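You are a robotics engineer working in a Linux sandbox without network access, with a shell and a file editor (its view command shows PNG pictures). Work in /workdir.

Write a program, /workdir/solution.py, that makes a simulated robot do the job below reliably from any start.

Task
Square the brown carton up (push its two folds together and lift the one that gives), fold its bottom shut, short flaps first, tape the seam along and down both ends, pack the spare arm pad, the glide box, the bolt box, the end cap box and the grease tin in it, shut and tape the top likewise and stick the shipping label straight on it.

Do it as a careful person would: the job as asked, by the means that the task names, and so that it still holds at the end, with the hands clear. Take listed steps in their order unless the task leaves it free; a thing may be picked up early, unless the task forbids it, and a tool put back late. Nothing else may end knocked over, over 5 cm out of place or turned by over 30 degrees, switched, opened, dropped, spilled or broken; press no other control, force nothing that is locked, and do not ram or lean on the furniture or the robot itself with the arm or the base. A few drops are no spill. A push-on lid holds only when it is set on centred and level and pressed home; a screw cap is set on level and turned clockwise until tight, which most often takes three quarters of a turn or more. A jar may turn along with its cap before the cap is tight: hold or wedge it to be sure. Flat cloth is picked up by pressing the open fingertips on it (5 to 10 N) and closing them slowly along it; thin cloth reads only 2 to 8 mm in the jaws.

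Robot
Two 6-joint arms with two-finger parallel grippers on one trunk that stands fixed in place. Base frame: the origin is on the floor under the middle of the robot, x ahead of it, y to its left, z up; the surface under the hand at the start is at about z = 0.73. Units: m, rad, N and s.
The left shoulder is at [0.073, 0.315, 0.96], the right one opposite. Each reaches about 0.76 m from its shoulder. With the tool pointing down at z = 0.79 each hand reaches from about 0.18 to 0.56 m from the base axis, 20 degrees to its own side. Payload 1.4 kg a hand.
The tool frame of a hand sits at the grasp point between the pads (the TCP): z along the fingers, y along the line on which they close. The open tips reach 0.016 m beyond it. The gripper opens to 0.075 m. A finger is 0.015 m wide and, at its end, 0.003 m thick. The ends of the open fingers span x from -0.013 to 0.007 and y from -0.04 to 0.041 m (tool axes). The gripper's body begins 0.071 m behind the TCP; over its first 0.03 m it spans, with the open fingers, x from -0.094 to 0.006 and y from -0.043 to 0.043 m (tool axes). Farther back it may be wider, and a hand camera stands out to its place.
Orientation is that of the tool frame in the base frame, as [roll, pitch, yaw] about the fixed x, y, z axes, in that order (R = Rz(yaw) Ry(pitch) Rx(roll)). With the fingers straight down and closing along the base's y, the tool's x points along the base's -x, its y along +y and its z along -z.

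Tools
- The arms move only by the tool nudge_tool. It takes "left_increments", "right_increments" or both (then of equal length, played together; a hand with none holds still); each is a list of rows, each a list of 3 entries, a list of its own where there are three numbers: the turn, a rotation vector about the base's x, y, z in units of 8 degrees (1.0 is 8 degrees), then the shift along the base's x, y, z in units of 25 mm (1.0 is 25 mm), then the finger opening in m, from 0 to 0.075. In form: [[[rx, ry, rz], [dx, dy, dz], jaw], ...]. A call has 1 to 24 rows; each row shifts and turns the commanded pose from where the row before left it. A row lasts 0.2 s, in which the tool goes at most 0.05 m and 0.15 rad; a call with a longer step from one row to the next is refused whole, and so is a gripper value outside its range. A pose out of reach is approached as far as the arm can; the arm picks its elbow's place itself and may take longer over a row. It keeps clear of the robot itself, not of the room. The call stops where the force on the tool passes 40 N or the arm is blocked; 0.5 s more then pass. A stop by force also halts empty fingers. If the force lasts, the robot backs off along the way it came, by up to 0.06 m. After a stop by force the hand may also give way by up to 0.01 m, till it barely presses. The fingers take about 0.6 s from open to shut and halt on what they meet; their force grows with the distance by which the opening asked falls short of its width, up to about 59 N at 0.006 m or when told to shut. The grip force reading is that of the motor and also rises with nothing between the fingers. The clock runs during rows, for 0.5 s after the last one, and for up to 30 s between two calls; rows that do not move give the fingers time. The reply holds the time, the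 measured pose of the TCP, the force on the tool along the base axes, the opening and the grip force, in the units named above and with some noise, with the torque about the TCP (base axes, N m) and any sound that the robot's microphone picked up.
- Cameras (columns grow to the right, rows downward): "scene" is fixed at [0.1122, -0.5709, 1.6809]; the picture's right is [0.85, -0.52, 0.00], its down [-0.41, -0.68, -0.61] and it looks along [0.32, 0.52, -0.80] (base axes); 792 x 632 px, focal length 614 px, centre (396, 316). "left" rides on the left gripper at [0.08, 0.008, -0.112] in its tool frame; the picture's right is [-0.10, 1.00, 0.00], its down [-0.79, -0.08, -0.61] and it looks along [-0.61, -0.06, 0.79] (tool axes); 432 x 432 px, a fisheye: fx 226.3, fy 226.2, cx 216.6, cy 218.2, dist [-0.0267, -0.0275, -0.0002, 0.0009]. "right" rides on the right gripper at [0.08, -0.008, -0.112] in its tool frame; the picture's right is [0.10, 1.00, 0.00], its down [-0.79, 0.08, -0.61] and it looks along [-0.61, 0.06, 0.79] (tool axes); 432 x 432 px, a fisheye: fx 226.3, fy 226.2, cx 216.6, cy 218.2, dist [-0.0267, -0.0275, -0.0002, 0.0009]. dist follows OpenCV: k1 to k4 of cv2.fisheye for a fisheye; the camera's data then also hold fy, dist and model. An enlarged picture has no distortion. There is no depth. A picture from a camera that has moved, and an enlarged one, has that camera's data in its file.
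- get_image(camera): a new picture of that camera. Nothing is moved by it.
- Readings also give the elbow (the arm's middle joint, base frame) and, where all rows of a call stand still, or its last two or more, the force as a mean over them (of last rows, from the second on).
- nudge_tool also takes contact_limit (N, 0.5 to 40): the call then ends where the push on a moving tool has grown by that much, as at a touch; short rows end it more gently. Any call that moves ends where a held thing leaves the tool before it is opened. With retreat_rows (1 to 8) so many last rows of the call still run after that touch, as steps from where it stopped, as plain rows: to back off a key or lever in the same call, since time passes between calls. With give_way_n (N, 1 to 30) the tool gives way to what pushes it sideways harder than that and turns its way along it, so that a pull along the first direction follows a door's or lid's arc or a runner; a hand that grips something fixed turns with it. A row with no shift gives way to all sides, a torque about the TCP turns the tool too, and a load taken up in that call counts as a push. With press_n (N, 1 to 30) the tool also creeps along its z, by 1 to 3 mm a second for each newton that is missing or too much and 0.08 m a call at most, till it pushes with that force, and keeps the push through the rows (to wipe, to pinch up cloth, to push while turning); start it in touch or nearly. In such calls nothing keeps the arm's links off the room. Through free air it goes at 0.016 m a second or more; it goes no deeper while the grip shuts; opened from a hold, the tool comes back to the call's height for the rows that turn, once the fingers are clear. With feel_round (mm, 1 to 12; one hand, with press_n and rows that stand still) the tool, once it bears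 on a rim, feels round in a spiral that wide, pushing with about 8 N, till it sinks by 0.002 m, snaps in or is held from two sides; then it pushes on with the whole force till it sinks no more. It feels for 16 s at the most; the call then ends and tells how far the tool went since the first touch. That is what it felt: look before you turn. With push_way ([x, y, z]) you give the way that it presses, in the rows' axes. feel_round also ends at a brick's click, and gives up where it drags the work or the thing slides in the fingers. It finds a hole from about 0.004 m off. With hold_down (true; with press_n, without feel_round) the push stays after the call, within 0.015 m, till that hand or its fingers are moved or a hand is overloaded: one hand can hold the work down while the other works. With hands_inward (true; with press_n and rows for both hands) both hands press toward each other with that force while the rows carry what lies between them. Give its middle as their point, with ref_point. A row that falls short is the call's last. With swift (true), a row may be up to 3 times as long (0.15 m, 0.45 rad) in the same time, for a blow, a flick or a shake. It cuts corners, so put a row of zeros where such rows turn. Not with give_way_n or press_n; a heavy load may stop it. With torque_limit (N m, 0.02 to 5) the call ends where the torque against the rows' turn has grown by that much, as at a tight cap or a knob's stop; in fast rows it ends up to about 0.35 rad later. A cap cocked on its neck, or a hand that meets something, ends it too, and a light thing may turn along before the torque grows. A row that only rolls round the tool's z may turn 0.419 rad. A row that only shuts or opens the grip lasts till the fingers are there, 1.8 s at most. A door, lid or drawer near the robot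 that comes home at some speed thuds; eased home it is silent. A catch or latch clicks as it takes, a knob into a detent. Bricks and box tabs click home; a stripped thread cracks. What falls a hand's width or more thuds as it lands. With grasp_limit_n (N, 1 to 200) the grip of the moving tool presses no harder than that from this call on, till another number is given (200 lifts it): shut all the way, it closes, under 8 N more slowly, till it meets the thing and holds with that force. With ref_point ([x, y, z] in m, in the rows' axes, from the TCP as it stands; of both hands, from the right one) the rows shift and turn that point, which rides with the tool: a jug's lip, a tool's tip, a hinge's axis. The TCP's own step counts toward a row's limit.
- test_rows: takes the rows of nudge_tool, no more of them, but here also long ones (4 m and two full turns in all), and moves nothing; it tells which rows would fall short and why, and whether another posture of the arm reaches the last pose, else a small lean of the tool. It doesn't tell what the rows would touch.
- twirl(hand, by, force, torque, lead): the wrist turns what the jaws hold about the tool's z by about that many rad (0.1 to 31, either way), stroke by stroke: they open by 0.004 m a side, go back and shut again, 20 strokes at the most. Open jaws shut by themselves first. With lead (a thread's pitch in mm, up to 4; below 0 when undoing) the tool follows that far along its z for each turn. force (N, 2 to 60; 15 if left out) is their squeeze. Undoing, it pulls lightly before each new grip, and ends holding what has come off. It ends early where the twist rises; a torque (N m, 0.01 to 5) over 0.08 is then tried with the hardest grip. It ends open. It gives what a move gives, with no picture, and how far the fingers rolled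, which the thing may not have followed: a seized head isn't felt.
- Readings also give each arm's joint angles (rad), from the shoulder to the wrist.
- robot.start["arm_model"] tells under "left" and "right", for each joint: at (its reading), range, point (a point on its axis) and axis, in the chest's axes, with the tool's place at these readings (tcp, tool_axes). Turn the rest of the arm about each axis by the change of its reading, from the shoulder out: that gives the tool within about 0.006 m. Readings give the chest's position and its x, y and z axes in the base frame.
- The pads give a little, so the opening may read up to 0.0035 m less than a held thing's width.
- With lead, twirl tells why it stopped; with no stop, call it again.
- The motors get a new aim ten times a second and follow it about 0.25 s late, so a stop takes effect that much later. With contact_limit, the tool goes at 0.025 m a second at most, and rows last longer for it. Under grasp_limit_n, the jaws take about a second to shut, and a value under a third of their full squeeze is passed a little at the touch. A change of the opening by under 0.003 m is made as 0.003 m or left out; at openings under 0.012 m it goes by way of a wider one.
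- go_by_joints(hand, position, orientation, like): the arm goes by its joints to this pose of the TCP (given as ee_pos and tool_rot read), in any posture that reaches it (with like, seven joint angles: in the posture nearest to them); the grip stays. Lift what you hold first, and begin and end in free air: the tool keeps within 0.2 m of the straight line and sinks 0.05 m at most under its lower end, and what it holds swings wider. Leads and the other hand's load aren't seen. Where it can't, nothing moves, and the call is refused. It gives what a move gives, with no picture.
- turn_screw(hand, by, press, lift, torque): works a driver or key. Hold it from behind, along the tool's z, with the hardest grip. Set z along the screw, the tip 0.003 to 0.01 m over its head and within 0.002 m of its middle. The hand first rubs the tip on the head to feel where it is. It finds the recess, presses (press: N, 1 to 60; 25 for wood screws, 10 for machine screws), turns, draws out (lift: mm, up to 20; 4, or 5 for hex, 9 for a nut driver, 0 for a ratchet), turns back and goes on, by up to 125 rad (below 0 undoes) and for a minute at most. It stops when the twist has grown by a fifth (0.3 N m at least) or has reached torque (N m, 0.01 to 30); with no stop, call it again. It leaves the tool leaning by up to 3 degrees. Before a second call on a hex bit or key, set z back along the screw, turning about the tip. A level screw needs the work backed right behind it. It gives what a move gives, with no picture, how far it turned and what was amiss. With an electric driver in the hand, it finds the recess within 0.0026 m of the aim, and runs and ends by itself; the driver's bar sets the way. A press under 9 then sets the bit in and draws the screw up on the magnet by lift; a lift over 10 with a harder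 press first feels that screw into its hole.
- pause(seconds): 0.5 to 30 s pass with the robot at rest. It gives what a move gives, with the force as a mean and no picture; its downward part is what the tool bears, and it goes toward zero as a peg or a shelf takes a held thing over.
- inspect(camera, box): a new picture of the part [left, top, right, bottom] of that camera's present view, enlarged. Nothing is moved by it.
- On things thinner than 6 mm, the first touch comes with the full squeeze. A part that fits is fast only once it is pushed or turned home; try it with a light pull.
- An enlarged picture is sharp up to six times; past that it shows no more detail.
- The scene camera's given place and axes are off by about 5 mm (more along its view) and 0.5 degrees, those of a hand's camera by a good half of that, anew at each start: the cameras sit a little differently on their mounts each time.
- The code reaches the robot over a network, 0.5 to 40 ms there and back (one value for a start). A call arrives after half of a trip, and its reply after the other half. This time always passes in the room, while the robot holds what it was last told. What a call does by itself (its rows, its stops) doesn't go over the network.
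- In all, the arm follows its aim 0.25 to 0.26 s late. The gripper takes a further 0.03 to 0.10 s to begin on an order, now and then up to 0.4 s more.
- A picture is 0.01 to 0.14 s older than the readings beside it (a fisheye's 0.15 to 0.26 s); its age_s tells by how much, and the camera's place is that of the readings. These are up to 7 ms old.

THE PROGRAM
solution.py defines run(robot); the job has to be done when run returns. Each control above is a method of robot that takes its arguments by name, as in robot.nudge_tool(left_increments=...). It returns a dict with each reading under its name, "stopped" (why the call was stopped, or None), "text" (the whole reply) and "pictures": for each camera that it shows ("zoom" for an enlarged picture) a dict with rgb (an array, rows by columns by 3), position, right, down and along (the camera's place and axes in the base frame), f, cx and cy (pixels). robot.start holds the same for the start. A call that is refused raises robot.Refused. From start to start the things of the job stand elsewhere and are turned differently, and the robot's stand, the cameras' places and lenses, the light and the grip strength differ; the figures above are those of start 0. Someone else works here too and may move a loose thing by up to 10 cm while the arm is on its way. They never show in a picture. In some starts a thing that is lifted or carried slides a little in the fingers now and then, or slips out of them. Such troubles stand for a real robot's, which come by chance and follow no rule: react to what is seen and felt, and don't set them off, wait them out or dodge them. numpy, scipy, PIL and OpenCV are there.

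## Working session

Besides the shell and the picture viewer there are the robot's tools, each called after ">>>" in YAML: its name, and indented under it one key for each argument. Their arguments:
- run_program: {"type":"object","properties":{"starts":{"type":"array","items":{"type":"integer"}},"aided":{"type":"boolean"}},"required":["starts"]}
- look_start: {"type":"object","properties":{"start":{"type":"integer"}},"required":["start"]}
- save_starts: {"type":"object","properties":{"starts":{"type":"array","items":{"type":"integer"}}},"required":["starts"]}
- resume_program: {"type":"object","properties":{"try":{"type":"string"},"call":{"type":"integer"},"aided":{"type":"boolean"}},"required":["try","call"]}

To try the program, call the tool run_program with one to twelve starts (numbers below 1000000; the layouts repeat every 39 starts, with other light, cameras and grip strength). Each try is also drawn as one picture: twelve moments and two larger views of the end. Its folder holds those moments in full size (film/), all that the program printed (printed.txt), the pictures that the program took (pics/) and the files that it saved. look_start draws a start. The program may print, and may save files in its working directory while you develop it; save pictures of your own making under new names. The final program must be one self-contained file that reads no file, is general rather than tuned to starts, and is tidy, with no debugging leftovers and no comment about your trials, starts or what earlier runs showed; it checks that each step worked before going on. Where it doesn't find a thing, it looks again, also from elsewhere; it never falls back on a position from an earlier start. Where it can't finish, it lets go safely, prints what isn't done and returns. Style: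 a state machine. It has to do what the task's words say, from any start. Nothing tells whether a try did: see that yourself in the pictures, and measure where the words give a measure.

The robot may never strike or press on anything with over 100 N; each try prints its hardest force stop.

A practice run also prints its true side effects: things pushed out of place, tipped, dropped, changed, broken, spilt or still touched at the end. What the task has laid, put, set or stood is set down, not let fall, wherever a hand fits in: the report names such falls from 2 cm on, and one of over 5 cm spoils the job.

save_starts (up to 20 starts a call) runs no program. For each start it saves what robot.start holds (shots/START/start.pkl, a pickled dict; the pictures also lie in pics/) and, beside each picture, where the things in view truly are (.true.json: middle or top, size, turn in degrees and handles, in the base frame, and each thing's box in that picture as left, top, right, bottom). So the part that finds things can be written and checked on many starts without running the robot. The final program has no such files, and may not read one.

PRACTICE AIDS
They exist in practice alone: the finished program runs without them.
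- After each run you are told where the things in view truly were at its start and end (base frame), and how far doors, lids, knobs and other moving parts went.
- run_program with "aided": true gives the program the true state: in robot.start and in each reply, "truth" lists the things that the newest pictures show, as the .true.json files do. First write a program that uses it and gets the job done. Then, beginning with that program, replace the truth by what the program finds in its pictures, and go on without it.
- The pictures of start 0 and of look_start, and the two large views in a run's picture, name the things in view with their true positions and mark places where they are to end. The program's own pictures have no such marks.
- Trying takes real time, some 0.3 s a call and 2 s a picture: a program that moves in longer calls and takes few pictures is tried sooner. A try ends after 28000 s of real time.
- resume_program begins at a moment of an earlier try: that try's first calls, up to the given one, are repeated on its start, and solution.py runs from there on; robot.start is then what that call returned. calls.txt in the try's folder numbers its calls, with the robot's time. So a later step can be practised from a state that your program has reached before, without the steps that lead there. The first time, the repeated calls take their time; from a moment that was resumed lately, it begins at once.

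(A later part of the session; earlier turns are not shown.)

View /workdir/view/m.png

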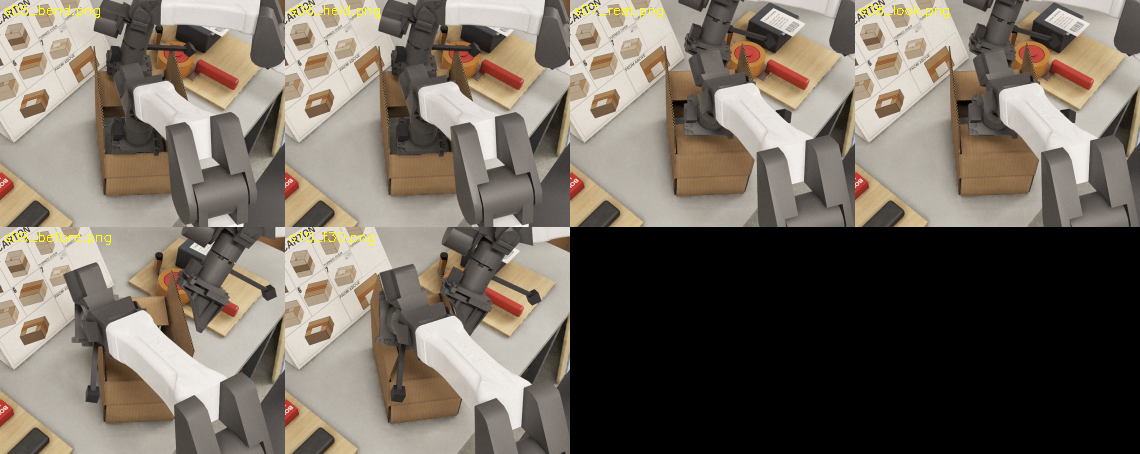

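```bash
cd /workdir; ls; ls dev
```

```text
dev
pics
runs
shots
solution.py
start0
view
carton.py
e1.py
e10.py
e11.py
e12.py
e13.py
e2.py
e3.py
e4.py
e5.py
e6.py
e7.py
e8.py
e9.py
eye0.py
fit1.py
fit2.py
gun.py
job0.py
job1.py
job2.py
kin.py
l
mk.py
montage.py
ov.py
rig0.py
scan1.py
scan2.py
scan3.py
scan4.py
scan5.py
scan6.py
scan7.py
scan8.py
scan9.py
truth.py
v
```

```bash
cd /workdir; cat dev/kin.py dev/carton.py dev/gun.py dev/truth.py
```

```text
import numpy as np
import cv2
from scipy.spatial.transform import Rotation

HANDS = ('left', 'right')
X, Y, Z = np.eye(3)
DEG = np.pi / 180
SHOULDER = {'left': np.array([0.06, 0.3, 0.96]), 'right': np.array([0.06, -0.3, 0.96])}
SHOULDER_OUT, UPPER_ARM, FOREARM, FOREARM_BEND = 0.02, 0.264, 0.2522, 0.2402
WRIST_LINK, HAND_LENGTH, FINGER_OFFSET = 0.074, 0.1662, 0.044
JOINT_LOW = np.array([-2.5, -1.536, 0.035, -1.536, -1.536, -2.059])
JOINT_HIGH = np.array([2.5, 2.059, 3.054, 1.536, 1.536, 2.059])


def vec(*a):
    return np.array(a, float)


def unit(v):
    return np.asarray(v, float) / np.linalg.norm(v)


def rot(v):
    return cv2.Rodrigues(np.asarray(v, float))[0]


def rotvec(R):
    return Rotation.from_matrix(R).as_rotvec()


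def frame(R, p):
    T = np.eye(4)
    T[:3, :3], T[:3, 3] = R, p
    return T


def shift(*v):
    return frame(np.eye(3), vec(*v).ravel())


def turn(v, about=(0, 0, 0)):
    R = rot(v)
    return frame(R, np.asarray(about) - R @ about)


def inv(T):
    return frame(T[:3, :3].T, -T[:3, :3].T @ T[:3, 3])


def apply(T, P):
    return np.asarray(P, float) @ T[:3, :3].T + T[:3, 3]


def tool(p, z, x):
    """Tool frame at p with the fingers along z and the camera side toward x."""
    z = unit(z)
    x = unit(x - np.dot(x, z) * z)
    return frame(np.column_stack([x, np.cross(z, x), z]), p)


def blend(A, B, s):
    return frame(rot(s * rotvec(B[:3, :3] @ A[:3, :3].T)) @ A[:3, :3], A[:3, 3] + s * (B[:3, 3] - A[:3, 3]))


def forward(hand, q):
    """Tool frame, and a point and an axis for each joint."""
    e, n = vec(np.cos(q[0]), np.sin(q[0]), 0), vec(-np.sin(q[0]), np.cos(q[0]), 0)
    way = lambda a: np.sin(a) * e + np.cos(a) * Z
    shoulder = SHOULDER[hand] + SHOULDER_OUT * e
    elbow = shoulder + UPPER_ARM * way(q[1])
    wrist = elbow + FOREARM * way(q[1] + q[2] - FOREARM_BEND)
    d, m = way(q[1] + q[2] + q[3]), way(q[1] + q[2] + q[3] + np.pi / 2)
    knuckle = wrist + WRIST_LINK * d
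    z = np.cos(q[4]) * d + np.sin(q[4]) * n
    y = np.cos(q[4]) * n - np.sin(q[4]) * d
    x, y = np.cos(q[5]) * m + np.sin(q[5]) * y, np.cos(q[5]) * y - np.sin(q[5]) * m
    T = frame(np.column_stack([x, y, z]), knuckle + HAND_LENGTH * z + FINGER_OFFSET * x)
    return T, np.array([SHOULDER[hand], shoulder, elbow, wrist, knuckle, knuckle]), np.array([Z, n, n, n, -m, z])


def inverse(hand, T):
    """Joint angles for a tool frame, and their margin to the nearest limit (below 0: out of reach)."""
    x, z = T[:3, 0], T[:3, 2]
    k = T[:3, 3] - HAND_LENGTH * z - FINGER_OFFSET * x - SHOULDER[hand]
    pan = np.arctan2(k[1], k[0])
    e, n = vec(np.cos(pan), np.sin(pan), 0), vec(-np.sin(pan), np.cos(pan), 0)
    side = np.arcsin(np.clip(z @ n, -1, 1))
    pitch = (np.arctan2(z @ e, z[2]) + 1.0) % (2 * np.pi) - 1.0
    d, m = np.sin(pitch) * e + np.cos(pitch) * Z, np.cos(pitch) * e - np.sin(pitch) * Z
    roll = np.arctan2(x @ (np.cos(side) * n - np.sin(side) * d), x @ m)
    r, h = k @ e - SHOULDER_OUT - WRIST_LINK * np.sin(pitch), k[2] - WRIST_LINK * np.cos(pitch)
    c = (r * r + h * h - UPPER_ARM ** 2 - FOREARM ** 2) / (2 * UPPER_ARM * FOREARM)
    bend = np.arccos(np.clip(c, -1, 1))
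    lift = np.arctan2(r, h) - np.arctan2(FOREARM * np.sin(bend), UPPER_ARM + FOREARM * np.cos(bend))
    q = vec(pan, lift, bend + FOREARM_BEND, pitch - lift - bend - FOREARM_BEND, side, roll)
    return q, min((q - JOINT_LOW).min(), (JOINT_HIGH - q).min(), 2.5 * (0.985 - c))


def jacobian(hand, q):
    T, points, axes = forward(hand, q)
    return np.vstack([np.cross(axes, T[:3, 3] - points).T, axes.T])


def read_pose(reply, hand):
    return frame(Rotation.from_euler('xyz', reply[hand + '_tool_rot']).as_matrix(), reply[hand + '_ee_pos'])


TABLE = 0.73
LENGTH, WIDTH, CARD, FLAP = 0.24, 0.17, 0.004, 0.086
CREASE = {'front': 0.051, 'back': 0.051, 'left': 0.047, 'right': 0.047}
WALLS = ('front', 'left', 'back', 'right')
SIDE = {'left': 1, 'right': -1}


def wall_frames(opening):
    """Each wall's frame in the carton's: x along the tube, y along the wall, z inward, at its middle.

    The carton's frame sits mid-tube, x toward the top, y toward the left wall, z toward the back wall."""
    rise = WIDTH * vec(0, -np.cos(opening), np.sin(opening))
    corners = np.array([-LENGTH * Y - rise, LENGTH * Y - rise, LENGTH * Y + rise, -LENGTH * Y + rise]) / 2
    frames = {}
    for name, a, b in zip(WALLS, corners, np.roll(corners, -1, 0)):
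        along = unit(b - a)
        inward = np.cross(X, along)
        frames[name] = frame(np.column_stack([X, along, inward]), (a + b) / 2 - inward * CARD / 2)
    return frames


def flap_frame(wall, name, end, angle):
    """Frame on a flap's crease (end: -1 bottom, 1 top): x toward its free edge, z toward its inner face."""
    out = end * np.cos(angle) * X + np.sin(angle) * Z
    inward = np.cos(angle) * Z - end * np.sin(angle) * X
    return wall @ frame(np.column_stack([out, np.cross(inward, out), inward]), end * CREASE[name] * X)
ROLLER=vec(0.1415,-0.0505,0)
def gun_pose(p,nose,alpha):
    """gun frame with the roller's centre at p, nose heading `nose` (angle), pitched down by alpha"""
    R=rot(Z*nose)@rot(Y*alpha*DEG)@rot(X*np.pi/2)
    return frame(R,vec(*p)-R@ROLLER)

def truth_carton(things, old=None):
    """(K, opening, flaps) from a truth list"""
    T={t['name'][13:]:t for t in things if t['name'].startswith('brown carton')}
    th=[T[w+' wall']['now'] for w in('left','right') if w+' wall' in T]+[180-T[w+' wall']['now'] for w in('back',) if w+' wall' in T]
    th=np.mean(th)*DEG if th else old[1]
    W=wall_frames(th); A=[];B=[]; fl=dict(old[2]) if old else {}
    for w in WALLS:
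        t=T.get(w+' wall') if w!='front' else T.get('')
        if t: A.append(W[w][:3,3]); B.append(t['centre'])
        for e,n in((-1,'bottom'),(1,'top')):
            t=T.get(f'{w} {n} flap')
            if t:
                F=flap_frame(W[w],w,e,t['now']*DEG); fl[w,e]=t['now']
                A+=[F[:3,3],apply(F,[FLAP/2,0,0]),F[:3,3]+0.1*np.cross(F[:3,0],F[:3,2])]; B+=[t['pivot'],t['centre'],vec(*t['pivot'])+0.1*vec(*t['axis'])]
    if len(A)<3: return old
    A,B=np.array(A),np.array(B,float); a,b=A.mean(0),B.mean(0)
    R=Rotation.align_vectors(B-b,A-a)[0].as_matrix(); K=frame(R,b-R@a)
    return K,th,fl,np.abs(apply(K,A)-B).max()
def show_carton(c):
    K,th,fl=c[:3]
    return 'K %s a%s b%s open %.0f '%(K[:3,3],K[:3,0].round(2),K[:3,1].round(2),th/DEG)+' '.join(n+':'+'/'.join('%.0f'%fl[w,e] if (w,e) in fl else '?' for w in WALLS) for e,n in((-1,'bot'),(1,'top')))
```

```bash
cd /workdir; cat dev/rig0.py dev/eye0.py; cat dev/mk.py dev/v dev/l
```

```text
import pickle, time
np.set_printoptions(precision=3,suppress=True,linewidth=170)
LOG=open('log.txt','w')
def log(*a):
    print(*a,file=LOG); LOG.flush()

def project(cam,P):
    P=np.atleast_2d(P)-cam['position']
    x,y,z=P@cam['right'],P@cam['down'],P@cam['along']
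    if cam.get('model')=='fisheye':
        r=np.hypot(x,y)+1e-12; t=np.arctan2(r,z); k=cam['dist']
        d=t*(1+k[0]*t**2+k[1]*t**4+k[2]*t**6+k[3]*t**8)
        return np.column_stack([cam['cx']+cam['f']*d*x/r,cam['cy']+cam['fy']*d*y/r])
    return np.column_stack([cam['cx']+cam['f']*x/z,cam['cy']+cam['f']*y/z])

def tip(p,z,x): return tool(vec(*p)-0.016*unit(z),z,vec(*x))
WATCH=['brown carton','brown carton inside']
STIFF=vec(80,80,80,10,10,10)
FRICTION=vec(0.006,0.021,0.0165,0.017,0.02,0.014)
STRICT=True
class Abort(Exception): pass
class Rig:
    def __init__(s,robot,state=None):
        s.robot=robot; s.last=robot.start; s.n=0; s.T={}; s.hist=[]; s.k=0; s.marks={}; s.mount={}
        if state: s.__dict__.update(state)
        else:
            s.cmd={h:read_pose(s.last,h) for h in HANDS}
            s.jaw={h:0.075 for h in HANDS}; s.goal=dict(s.cmd); s.push={h:np.zeros(3) for h in HANDS}; s.pushed=dict(s.push); s.weight={}; s.point={h:vec(0,0,0.014) for h in HANDS}; s.lead={h:np.zeros(6) for h in HANDS}; s.bias={h:np.zeros(6) for h in HANDS}
            pic=(robot.start.get('pictures') or {}).get('scene') or s.call('get_image',camera='scene')['pictures']['scene']
            s.scene={k:v for k,v in pic.items() if k!='rgb'}; s.size=pic['rgb'].shape[:2]
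            s.take(robot.start)
    def mark(s,name,**kw):
        s.call('pause',seconds=0.5)
        st=dict(cmd={h:s.cmd[h].copy() for h in HANDS},jaw=dict(s.jaw),goal=s.goal,push=s.push,pushed=s.pushed,weight=s.weight,point=s.point,lead=s.lead,bias=s.bias,scene=s.scene,size=s.size,T=dict(s.T),n=s.n,box=getattr(s,'box',None),stage=name,mount=s.mount,H=getattr(s,'H',None),**kw)
        s.marks[name]=pickle.loads(pickle.dumps(st)); pickle.dump(s.marks,open('marks.pkl','wb')); log('MARK',name,'call',s.n)
    def take(s,r):
        for t in r.get('truth') or []: s.T[t['name']]=dict(t,at=s.n)
    def call(s,name,**kw):
        s.n+=1
        r=getattr(s.robot,name)(**kw)
        if 'left_ee_pos' in r: s.last=r
        if name in('get_image','inspect'): s.take(r)
        odd={k:v for k,v in r.items() if not(k.startswith('left_') or k.startswith('right_') or k.startswith('chest') or 'stops so far' in k or 'joints allow' in k or 'times; it' in k or k in('text','clock','pictures','truth','taken')) and v is not None}
        if odd: log('   !',s.n,name,str(odd)[:200])
        return r
    def pose(s,h): return read_pose(s.last,h)
    def force(s,h): return np.array(s.last.get(h+'_mean force',s.last[h+'_contact_force']))
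    def say(s,tag,hands=HANDS):
        for h in hands:
            T=s.pose(h); C=s.goal[h]
            log(f'{s.n:3d} {tag:8s}{h[0]} p',T[:3,3],'dp',((T-C)[:3,3]*1000).round(0).astype(int),'dr',(rotvec(T[:3,:3]@C[:3,:3].T)/DEG).round(1),'F',s.force(h).round(0).astype(int),'L',s.load(h).round(1),'j %.4f %.0f'%(s.last[h+'_opening'],s.last[h+'_finger_force']))
    def rows(s,paths,jaws=None,rest=2,**kw):
        paths={h:list(p)+[p[-1]]*rest for h,p in paths.items()}
        n=max(len(p) for p in paths.values()); plan={h:[] for h in paths}; warned=0
        q={h:inverse(h,s.goal[h])[0] for h in paths}; prev={h:s.cmd[h] for h in paths}; lead={h:s.lead[h].copy() for h in paths}
        for k in range(n):
            nxt={}
            for h,p in paths.items():
                T=p[min(k,len(p)-1)]; qn,m=inverse(h,T)
                if m<0 and not warned: warned=1; log('   unreachable',h,k,qn)
                lead[h]=np.clip(lead[h]+(qn-q[h])/0.004,-1,1); q[h]=qn
                j=(jaws or {}).get(h,s.jaw[h]); j=j[min(k,len(j)-1)] if np.ndim(j) else j
                nxt[h]=forward(h,np.clip(qn+lead[h]*FRICTION+s.bias[h]+s.offset(h,qn,(k+1)/max(1,min(n-rest,4))),JOINT_LOW+0.004,JOINT_HIGH-0.004))[0],j,T,lead[h].copy()
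            m=max(1,*[int(np.ceil(max(np.linalg.norm((nxt[h][0]-prev[h])[:3,3])/0.049,np.linalg.norm(rotvec(nxt[h][0][:3,:3]@prev[h][:3,:3].T))/0.148))) for h in paths])
            for h in paths:
                plan[h]+=[(blend(prev[h],nxt[h][0],(i+1)/m),)+nxt[h][1:] for i in range(m)]; prev[h]=nxt[h][0]
        for h in paths: s.pushed[h]=s.push[h].copy()
        n=len(plan[h]); size=int(np.ceil(n/np.ceil(n/24)))
        for i in range(0,n,size):
            args={}
            for h,p in plan.items():
                rows=[]
                for T,j,goal,ld in p[i:i+size]:
                    rows.append([(rotvec(T[:3,:3]@s.cmd[h][:3,:3].T)/(8*DEG)).tolist(),((T-s.cmd[h])[:3,3]/0.025).tolist(),float(j)])
                    s.cmd[h],s.jaw[h],s.goal[h],s.lead[h]=T,j,goal,ld
                args[h+'_increments']=rows
            r=s.call('nudge_tool',**args,**kw)
            s.hist.append((dict(s.cmd),{k:v for k,v in r.items() if k not in('text','truth')})); pickle.dump(s.hist,open('hist.pkl','wb'))
            if any('out of reach' in k and 'short by 0.00' not in str(v) for k,v in r.items()) and STRICT: log(r['text'][:600]); raise Abort()
            if r['stopped']:
                for h in paths: s.cmd[h]=s.goal[h]=s.pose(h); s.lead[h]=np.zeros(6); s.bias[h]=np.zeros(6)
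                break
        return r
    def offset(s,h,q,u=1):
        T,P,A=forward(h,q); F=s.pushed[h]+min(u,1)*(s.push[h]-s.pushed[h])
        tau=np.cross(A,apply(T,s.point[h])-P)@F
        if s.weight.get(h): tau=tau+np.cross(A,apply(T,s.weight[h][1])-P)@Z*s.weight[h][0]
        return tau/STIFF
    def load(s,h):
        q=inverse(h,s.pose(h))[0]; T,P,A=forward(h,q)
        d=inverse(h,s.cmd[h])[0]-q-s.lead[h]*FRICTION
        if s.weight.get(h): d=d-np.cross(A,apply(T,s.weight[h][1])-P)@Z*s.weight[h][0]/STIFF
        J=np.cross(A,apply(T,s.point[h])-P)/STIFF[:,None]
        return np.linalg.lstsq(J/FRICTION[:,None],d/FRICTION,rcond=None)[0]
    def settle(s,*hands,tol=0.004,n=2):
        for _ in range(n):
            todo={}
            for h in hands:
                e=inverse(h,s.goal[h])[0]-inverse(h,s.pose(h))[0]; off=np.abs(e)>tol
                if off.any():
                    same=off&(np.sign(e)*s.lead[h]>0.5)
                    s.bias[h]=s.bias[h]+np.where(off,np.where(same,1,0.7)*e,0)
                    s.lead[h]=np.where(off,np.sign(e),s.lead[h]); todo[h]=[s.goal[h]]
            if not todo: return
            s.rows(todo)
    def move(s,step=0.03,ang=0.12,jaws=None,kw={},**goals):
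        """goals: hand -> pose or list of way poses (same count)"""
        goals={h:(g if isinstance(g,list) else [g]) for h,g in goals.items()}
        paths={h:[] for h in goals}; prev={h:s.goal[h] for h in goals}
        for k in range(max(len(g) for g in goals.values())):
            nxt={h:g[min(k,len(g)-1)] for h,g in goals.items()}
            n=max(1,*[int(np.ceil(max(np.linalg.norm((nxt[h]-prev[h])[:3,3])/step,np.linalg.norm(rotvec(nxt[h][:3,:3]@prev[h][:3,:3].T))/ang)-1e-6)) for h in goals])
            for h in goals: paths[h]+=[blend(prev[h],nxt[h],(i+1)/n) for i in range(n)]
            prev=nxt
        return s.rows(paths,jaws,**kw)
    def swing(s,jaws=None,**goals):
        """joint-space move"""
        qs={h:[inverse(h,s.goal[h])[0]]+[inverse(h,t)[0] for t in (g if isinstance(g,list) else [g])] for h,g in goals.items()}
        W={h:[forward(h,a+(b-a)*u)[0] for a,b in zip(q,q[1:]) for u in np.linspace(0,1,201)[1:]] for h,q in qs.items()}
        paths={}
        for h,w in W.items():
            p=[]; prev=s.goal[h]
            for a,b in zip(w,w[1:]):
                if np.linalg.norm((b-prev)[:3,3])>0.04 or np.linalg.norm(rotvec(b[:3,:3]@prev[:3,:3].T))>0.14: p.append(a); prev=a
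            paths[h]=p+[w[-1]]
        return s.rows(paths,jaws)
    def grip(s,n=2,kw={},**jaws):
        return s.rows({h:[s.goal[h]]*n for h in jaws},jaws,**kw)
    def snap(s,name,at=None,r=0.25,cam='scene'):
        if cam!='scene' or at is None:
            rep=s.call('get_image',camera=cam); p=rep['pictures'][cam]
        else:
            c=project(s.scene,at)[0]; h=s.scene['f']*r/((at-s.scene['position'])@s.scene['along']); H,W=s.size
            w=min(h*W/H,W/2); h=min(h,H/2); x=np.clip(c[0],w,W-w); y=np.clip(c[1],h,H-h)
            rep=s.call('inspect',camera='scene',box=[int(x-w),int(y-h),int(x+w),int(y+h)]); p=rep['pictures']['zoom']
        s.k+=1; f=f's{s.k:02d}_{name}'
        cv2.imwrite(f+'.png',p['rgb'][:,:,::-1])
        pickle.dump(dict(cam={k:v for k,v in p.items() if k!='rgb'},truth=rep.get('truth'),last={k:v for k,v in s.last.items() if k not in('pictures','truth')},cmd=dict(s.cmd)),open(f+'.pkl','wb'))
        if rep.get('truth'):
            s.box=truth_carton(rep['truth'],getattr(s,'box',None))
            log('    ',f,show_carton(s.box) if s.box else '')
        return p
    def carton(s,name='look',r=0.27):
        b=getattr(s,'box',None) or truth_carton(s.T.values())
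        s.snap(name,b[0][:3,3],r); return s.box[:3]
from scipy import ndimage
def ray(cam,u):
    x,y=(u[0]-cam['cx'])/cam['f'],(u[1]-cam['cy'])/cam.get('fy',cam['f']); z=1
    if cam.get('model')=='fisheye':
        d=np.hypot(x,y)+1e-9; t=d; k=cam['dist']
        for _ in range(8): t=d/(1+k[0]*t**2+k[1]*t**4+k[2]*t**6+k[3]*t**8)
        x,y,z=x/d*np.sin(t),y/d*np.sin(t),np.cos(t)
    return unit(x*np.array(cam['right'])+y*np.array(cam['down'])+z*np.array(cam['along']))
def sample(img,uv):
    return np.stack([ndimage.map_coordinates(img[...,c].astype(float),[uv[:,1],uv[:,0]],order=1,mode='nearest') for c in range(3)],-1)
def hand_view(g,h):
    p=dict(g.call('get_image',camera=h)['pictures'][h]); p['position']=np.array(p['position'])+g.pose(h)[:3,:3]@g.mount.get(h,np.zeros(3)); return p
def calibrate(g,h):
    "closed jaws, bright background"
    T=g.pose(h); A=apply(T,[0.006,0,0.0155]); p=g.call('get_image',camera=h)['pictures'][h]; u=project(p,A)[0]
    z=g.call('inspect',camera=h,box=[int(u[0]-30),int(u[1]-24),int(u[0]+30),int(u[1]+36)])['pictures']['zoom']
    G=cv2.GaussianBlur(z['rgb'][...,0].astype(np.float32),(0,0),1.5); H,W=G.shape
    dark=np.median(G[-20:,W//2-30:W//2+30]); light=np.median(G[:60]); lab,_=ndimage.label(G<dark+0.4*(light-dark)); m=lab==np.bincount(lab[-10:,W//2-40:W//2+40].ravel())[1:].argmax()+1
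    top=np.nonzero(m.any(1))[0][0]; x=np.nonzero(m[top+8:top+16])[1].mean()
    r=ray(z,(x,top)); d=A-z['position']; e=d-r*(d@r); g.mount[h]=T[:3,:3].T@e; log('mount',h,g.mount[h]*1000)
def fold_edge(g,h,C,y,z):
    "where the silhouette of the fold is, in C's y"
    p=hand_view(g,h); s=SIDE[h]; d=np.arange(-0.025,0.025,0.0004); xs=np.linspace(-0.04,-0.012,10)
    P=np.array([[x,y+s*k,z] for x in xs for k in d]); c=sample(p['rgb'],project(p,apply(C,P))).reshape(len(xs),len(d),3).mean(0)
    ch=(c[:,0]-c[:,2])/c.sum(1); lo=ch[20:].min(); i=20+np.argmax(ch[20:]<(np.median(ch[:20])+lo)/2)
    return y+s*d[i]
"""mk.py exp.py [run mark]: build solution.py for an experiment"""
import sys,pickle,base64,os
d=os.path.dirname(os.path.abspath(__file__))
src=open(d+'/kin.py').read()+'\n'+open(d+'/carton.py').read()+open(d+'/truth.py').read()+open(d+'/gun.py').read()+open(d+'/rig0.py').read()+open(d+'/eye0.py').read()+'\nSTATE=None\n'
if len(sys.argv)>2:
    import glob
    run=glob.glob(d+'/../runs/%s*'%sys.argv[2])[0]
    st=pickle.load(open(run+'/marks.pkl','rb'))[sys.argv[3]]
    src+='import base64\nSTATE=pickle.loads(base64.b64decode(%r))\n'%base64.b64encode(pickle.dumps(st))
    print('resume',os.path.basename(run),'call',st['n'])
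src+=open(sys.argv[1]).read()
compile(src,'solution.py','exec')
open(d+'/../solution.py','w').write(src)
#!/bin/bash
# v cols scale [glob] : montage of last run's snaps + log
R=$(ls -d /workdir/runs/* | tail -1); [ -n "$RUN" ] && R=$(ls -d /workdir/runs/$RUN*| head -1)
cd $R; echo $R; [ -z "$Q" ] && cat log.txt | cut -c1-260
python3 /workdir/dev/montage.py /workdir/view/m.png ${1:-3} ${2:-0.5} $(eval ls ${3:-s*.png})
#!/bin/bash
# l n [width]: logs of the last n runs without snapshot lines
for r in $(ls -dtr /workdir/runs/* | tail -${1:-1}); do echo $r; grep -v '^     s[0-9]' $r/log.txt | cut -c1-${2:-200}; done
```

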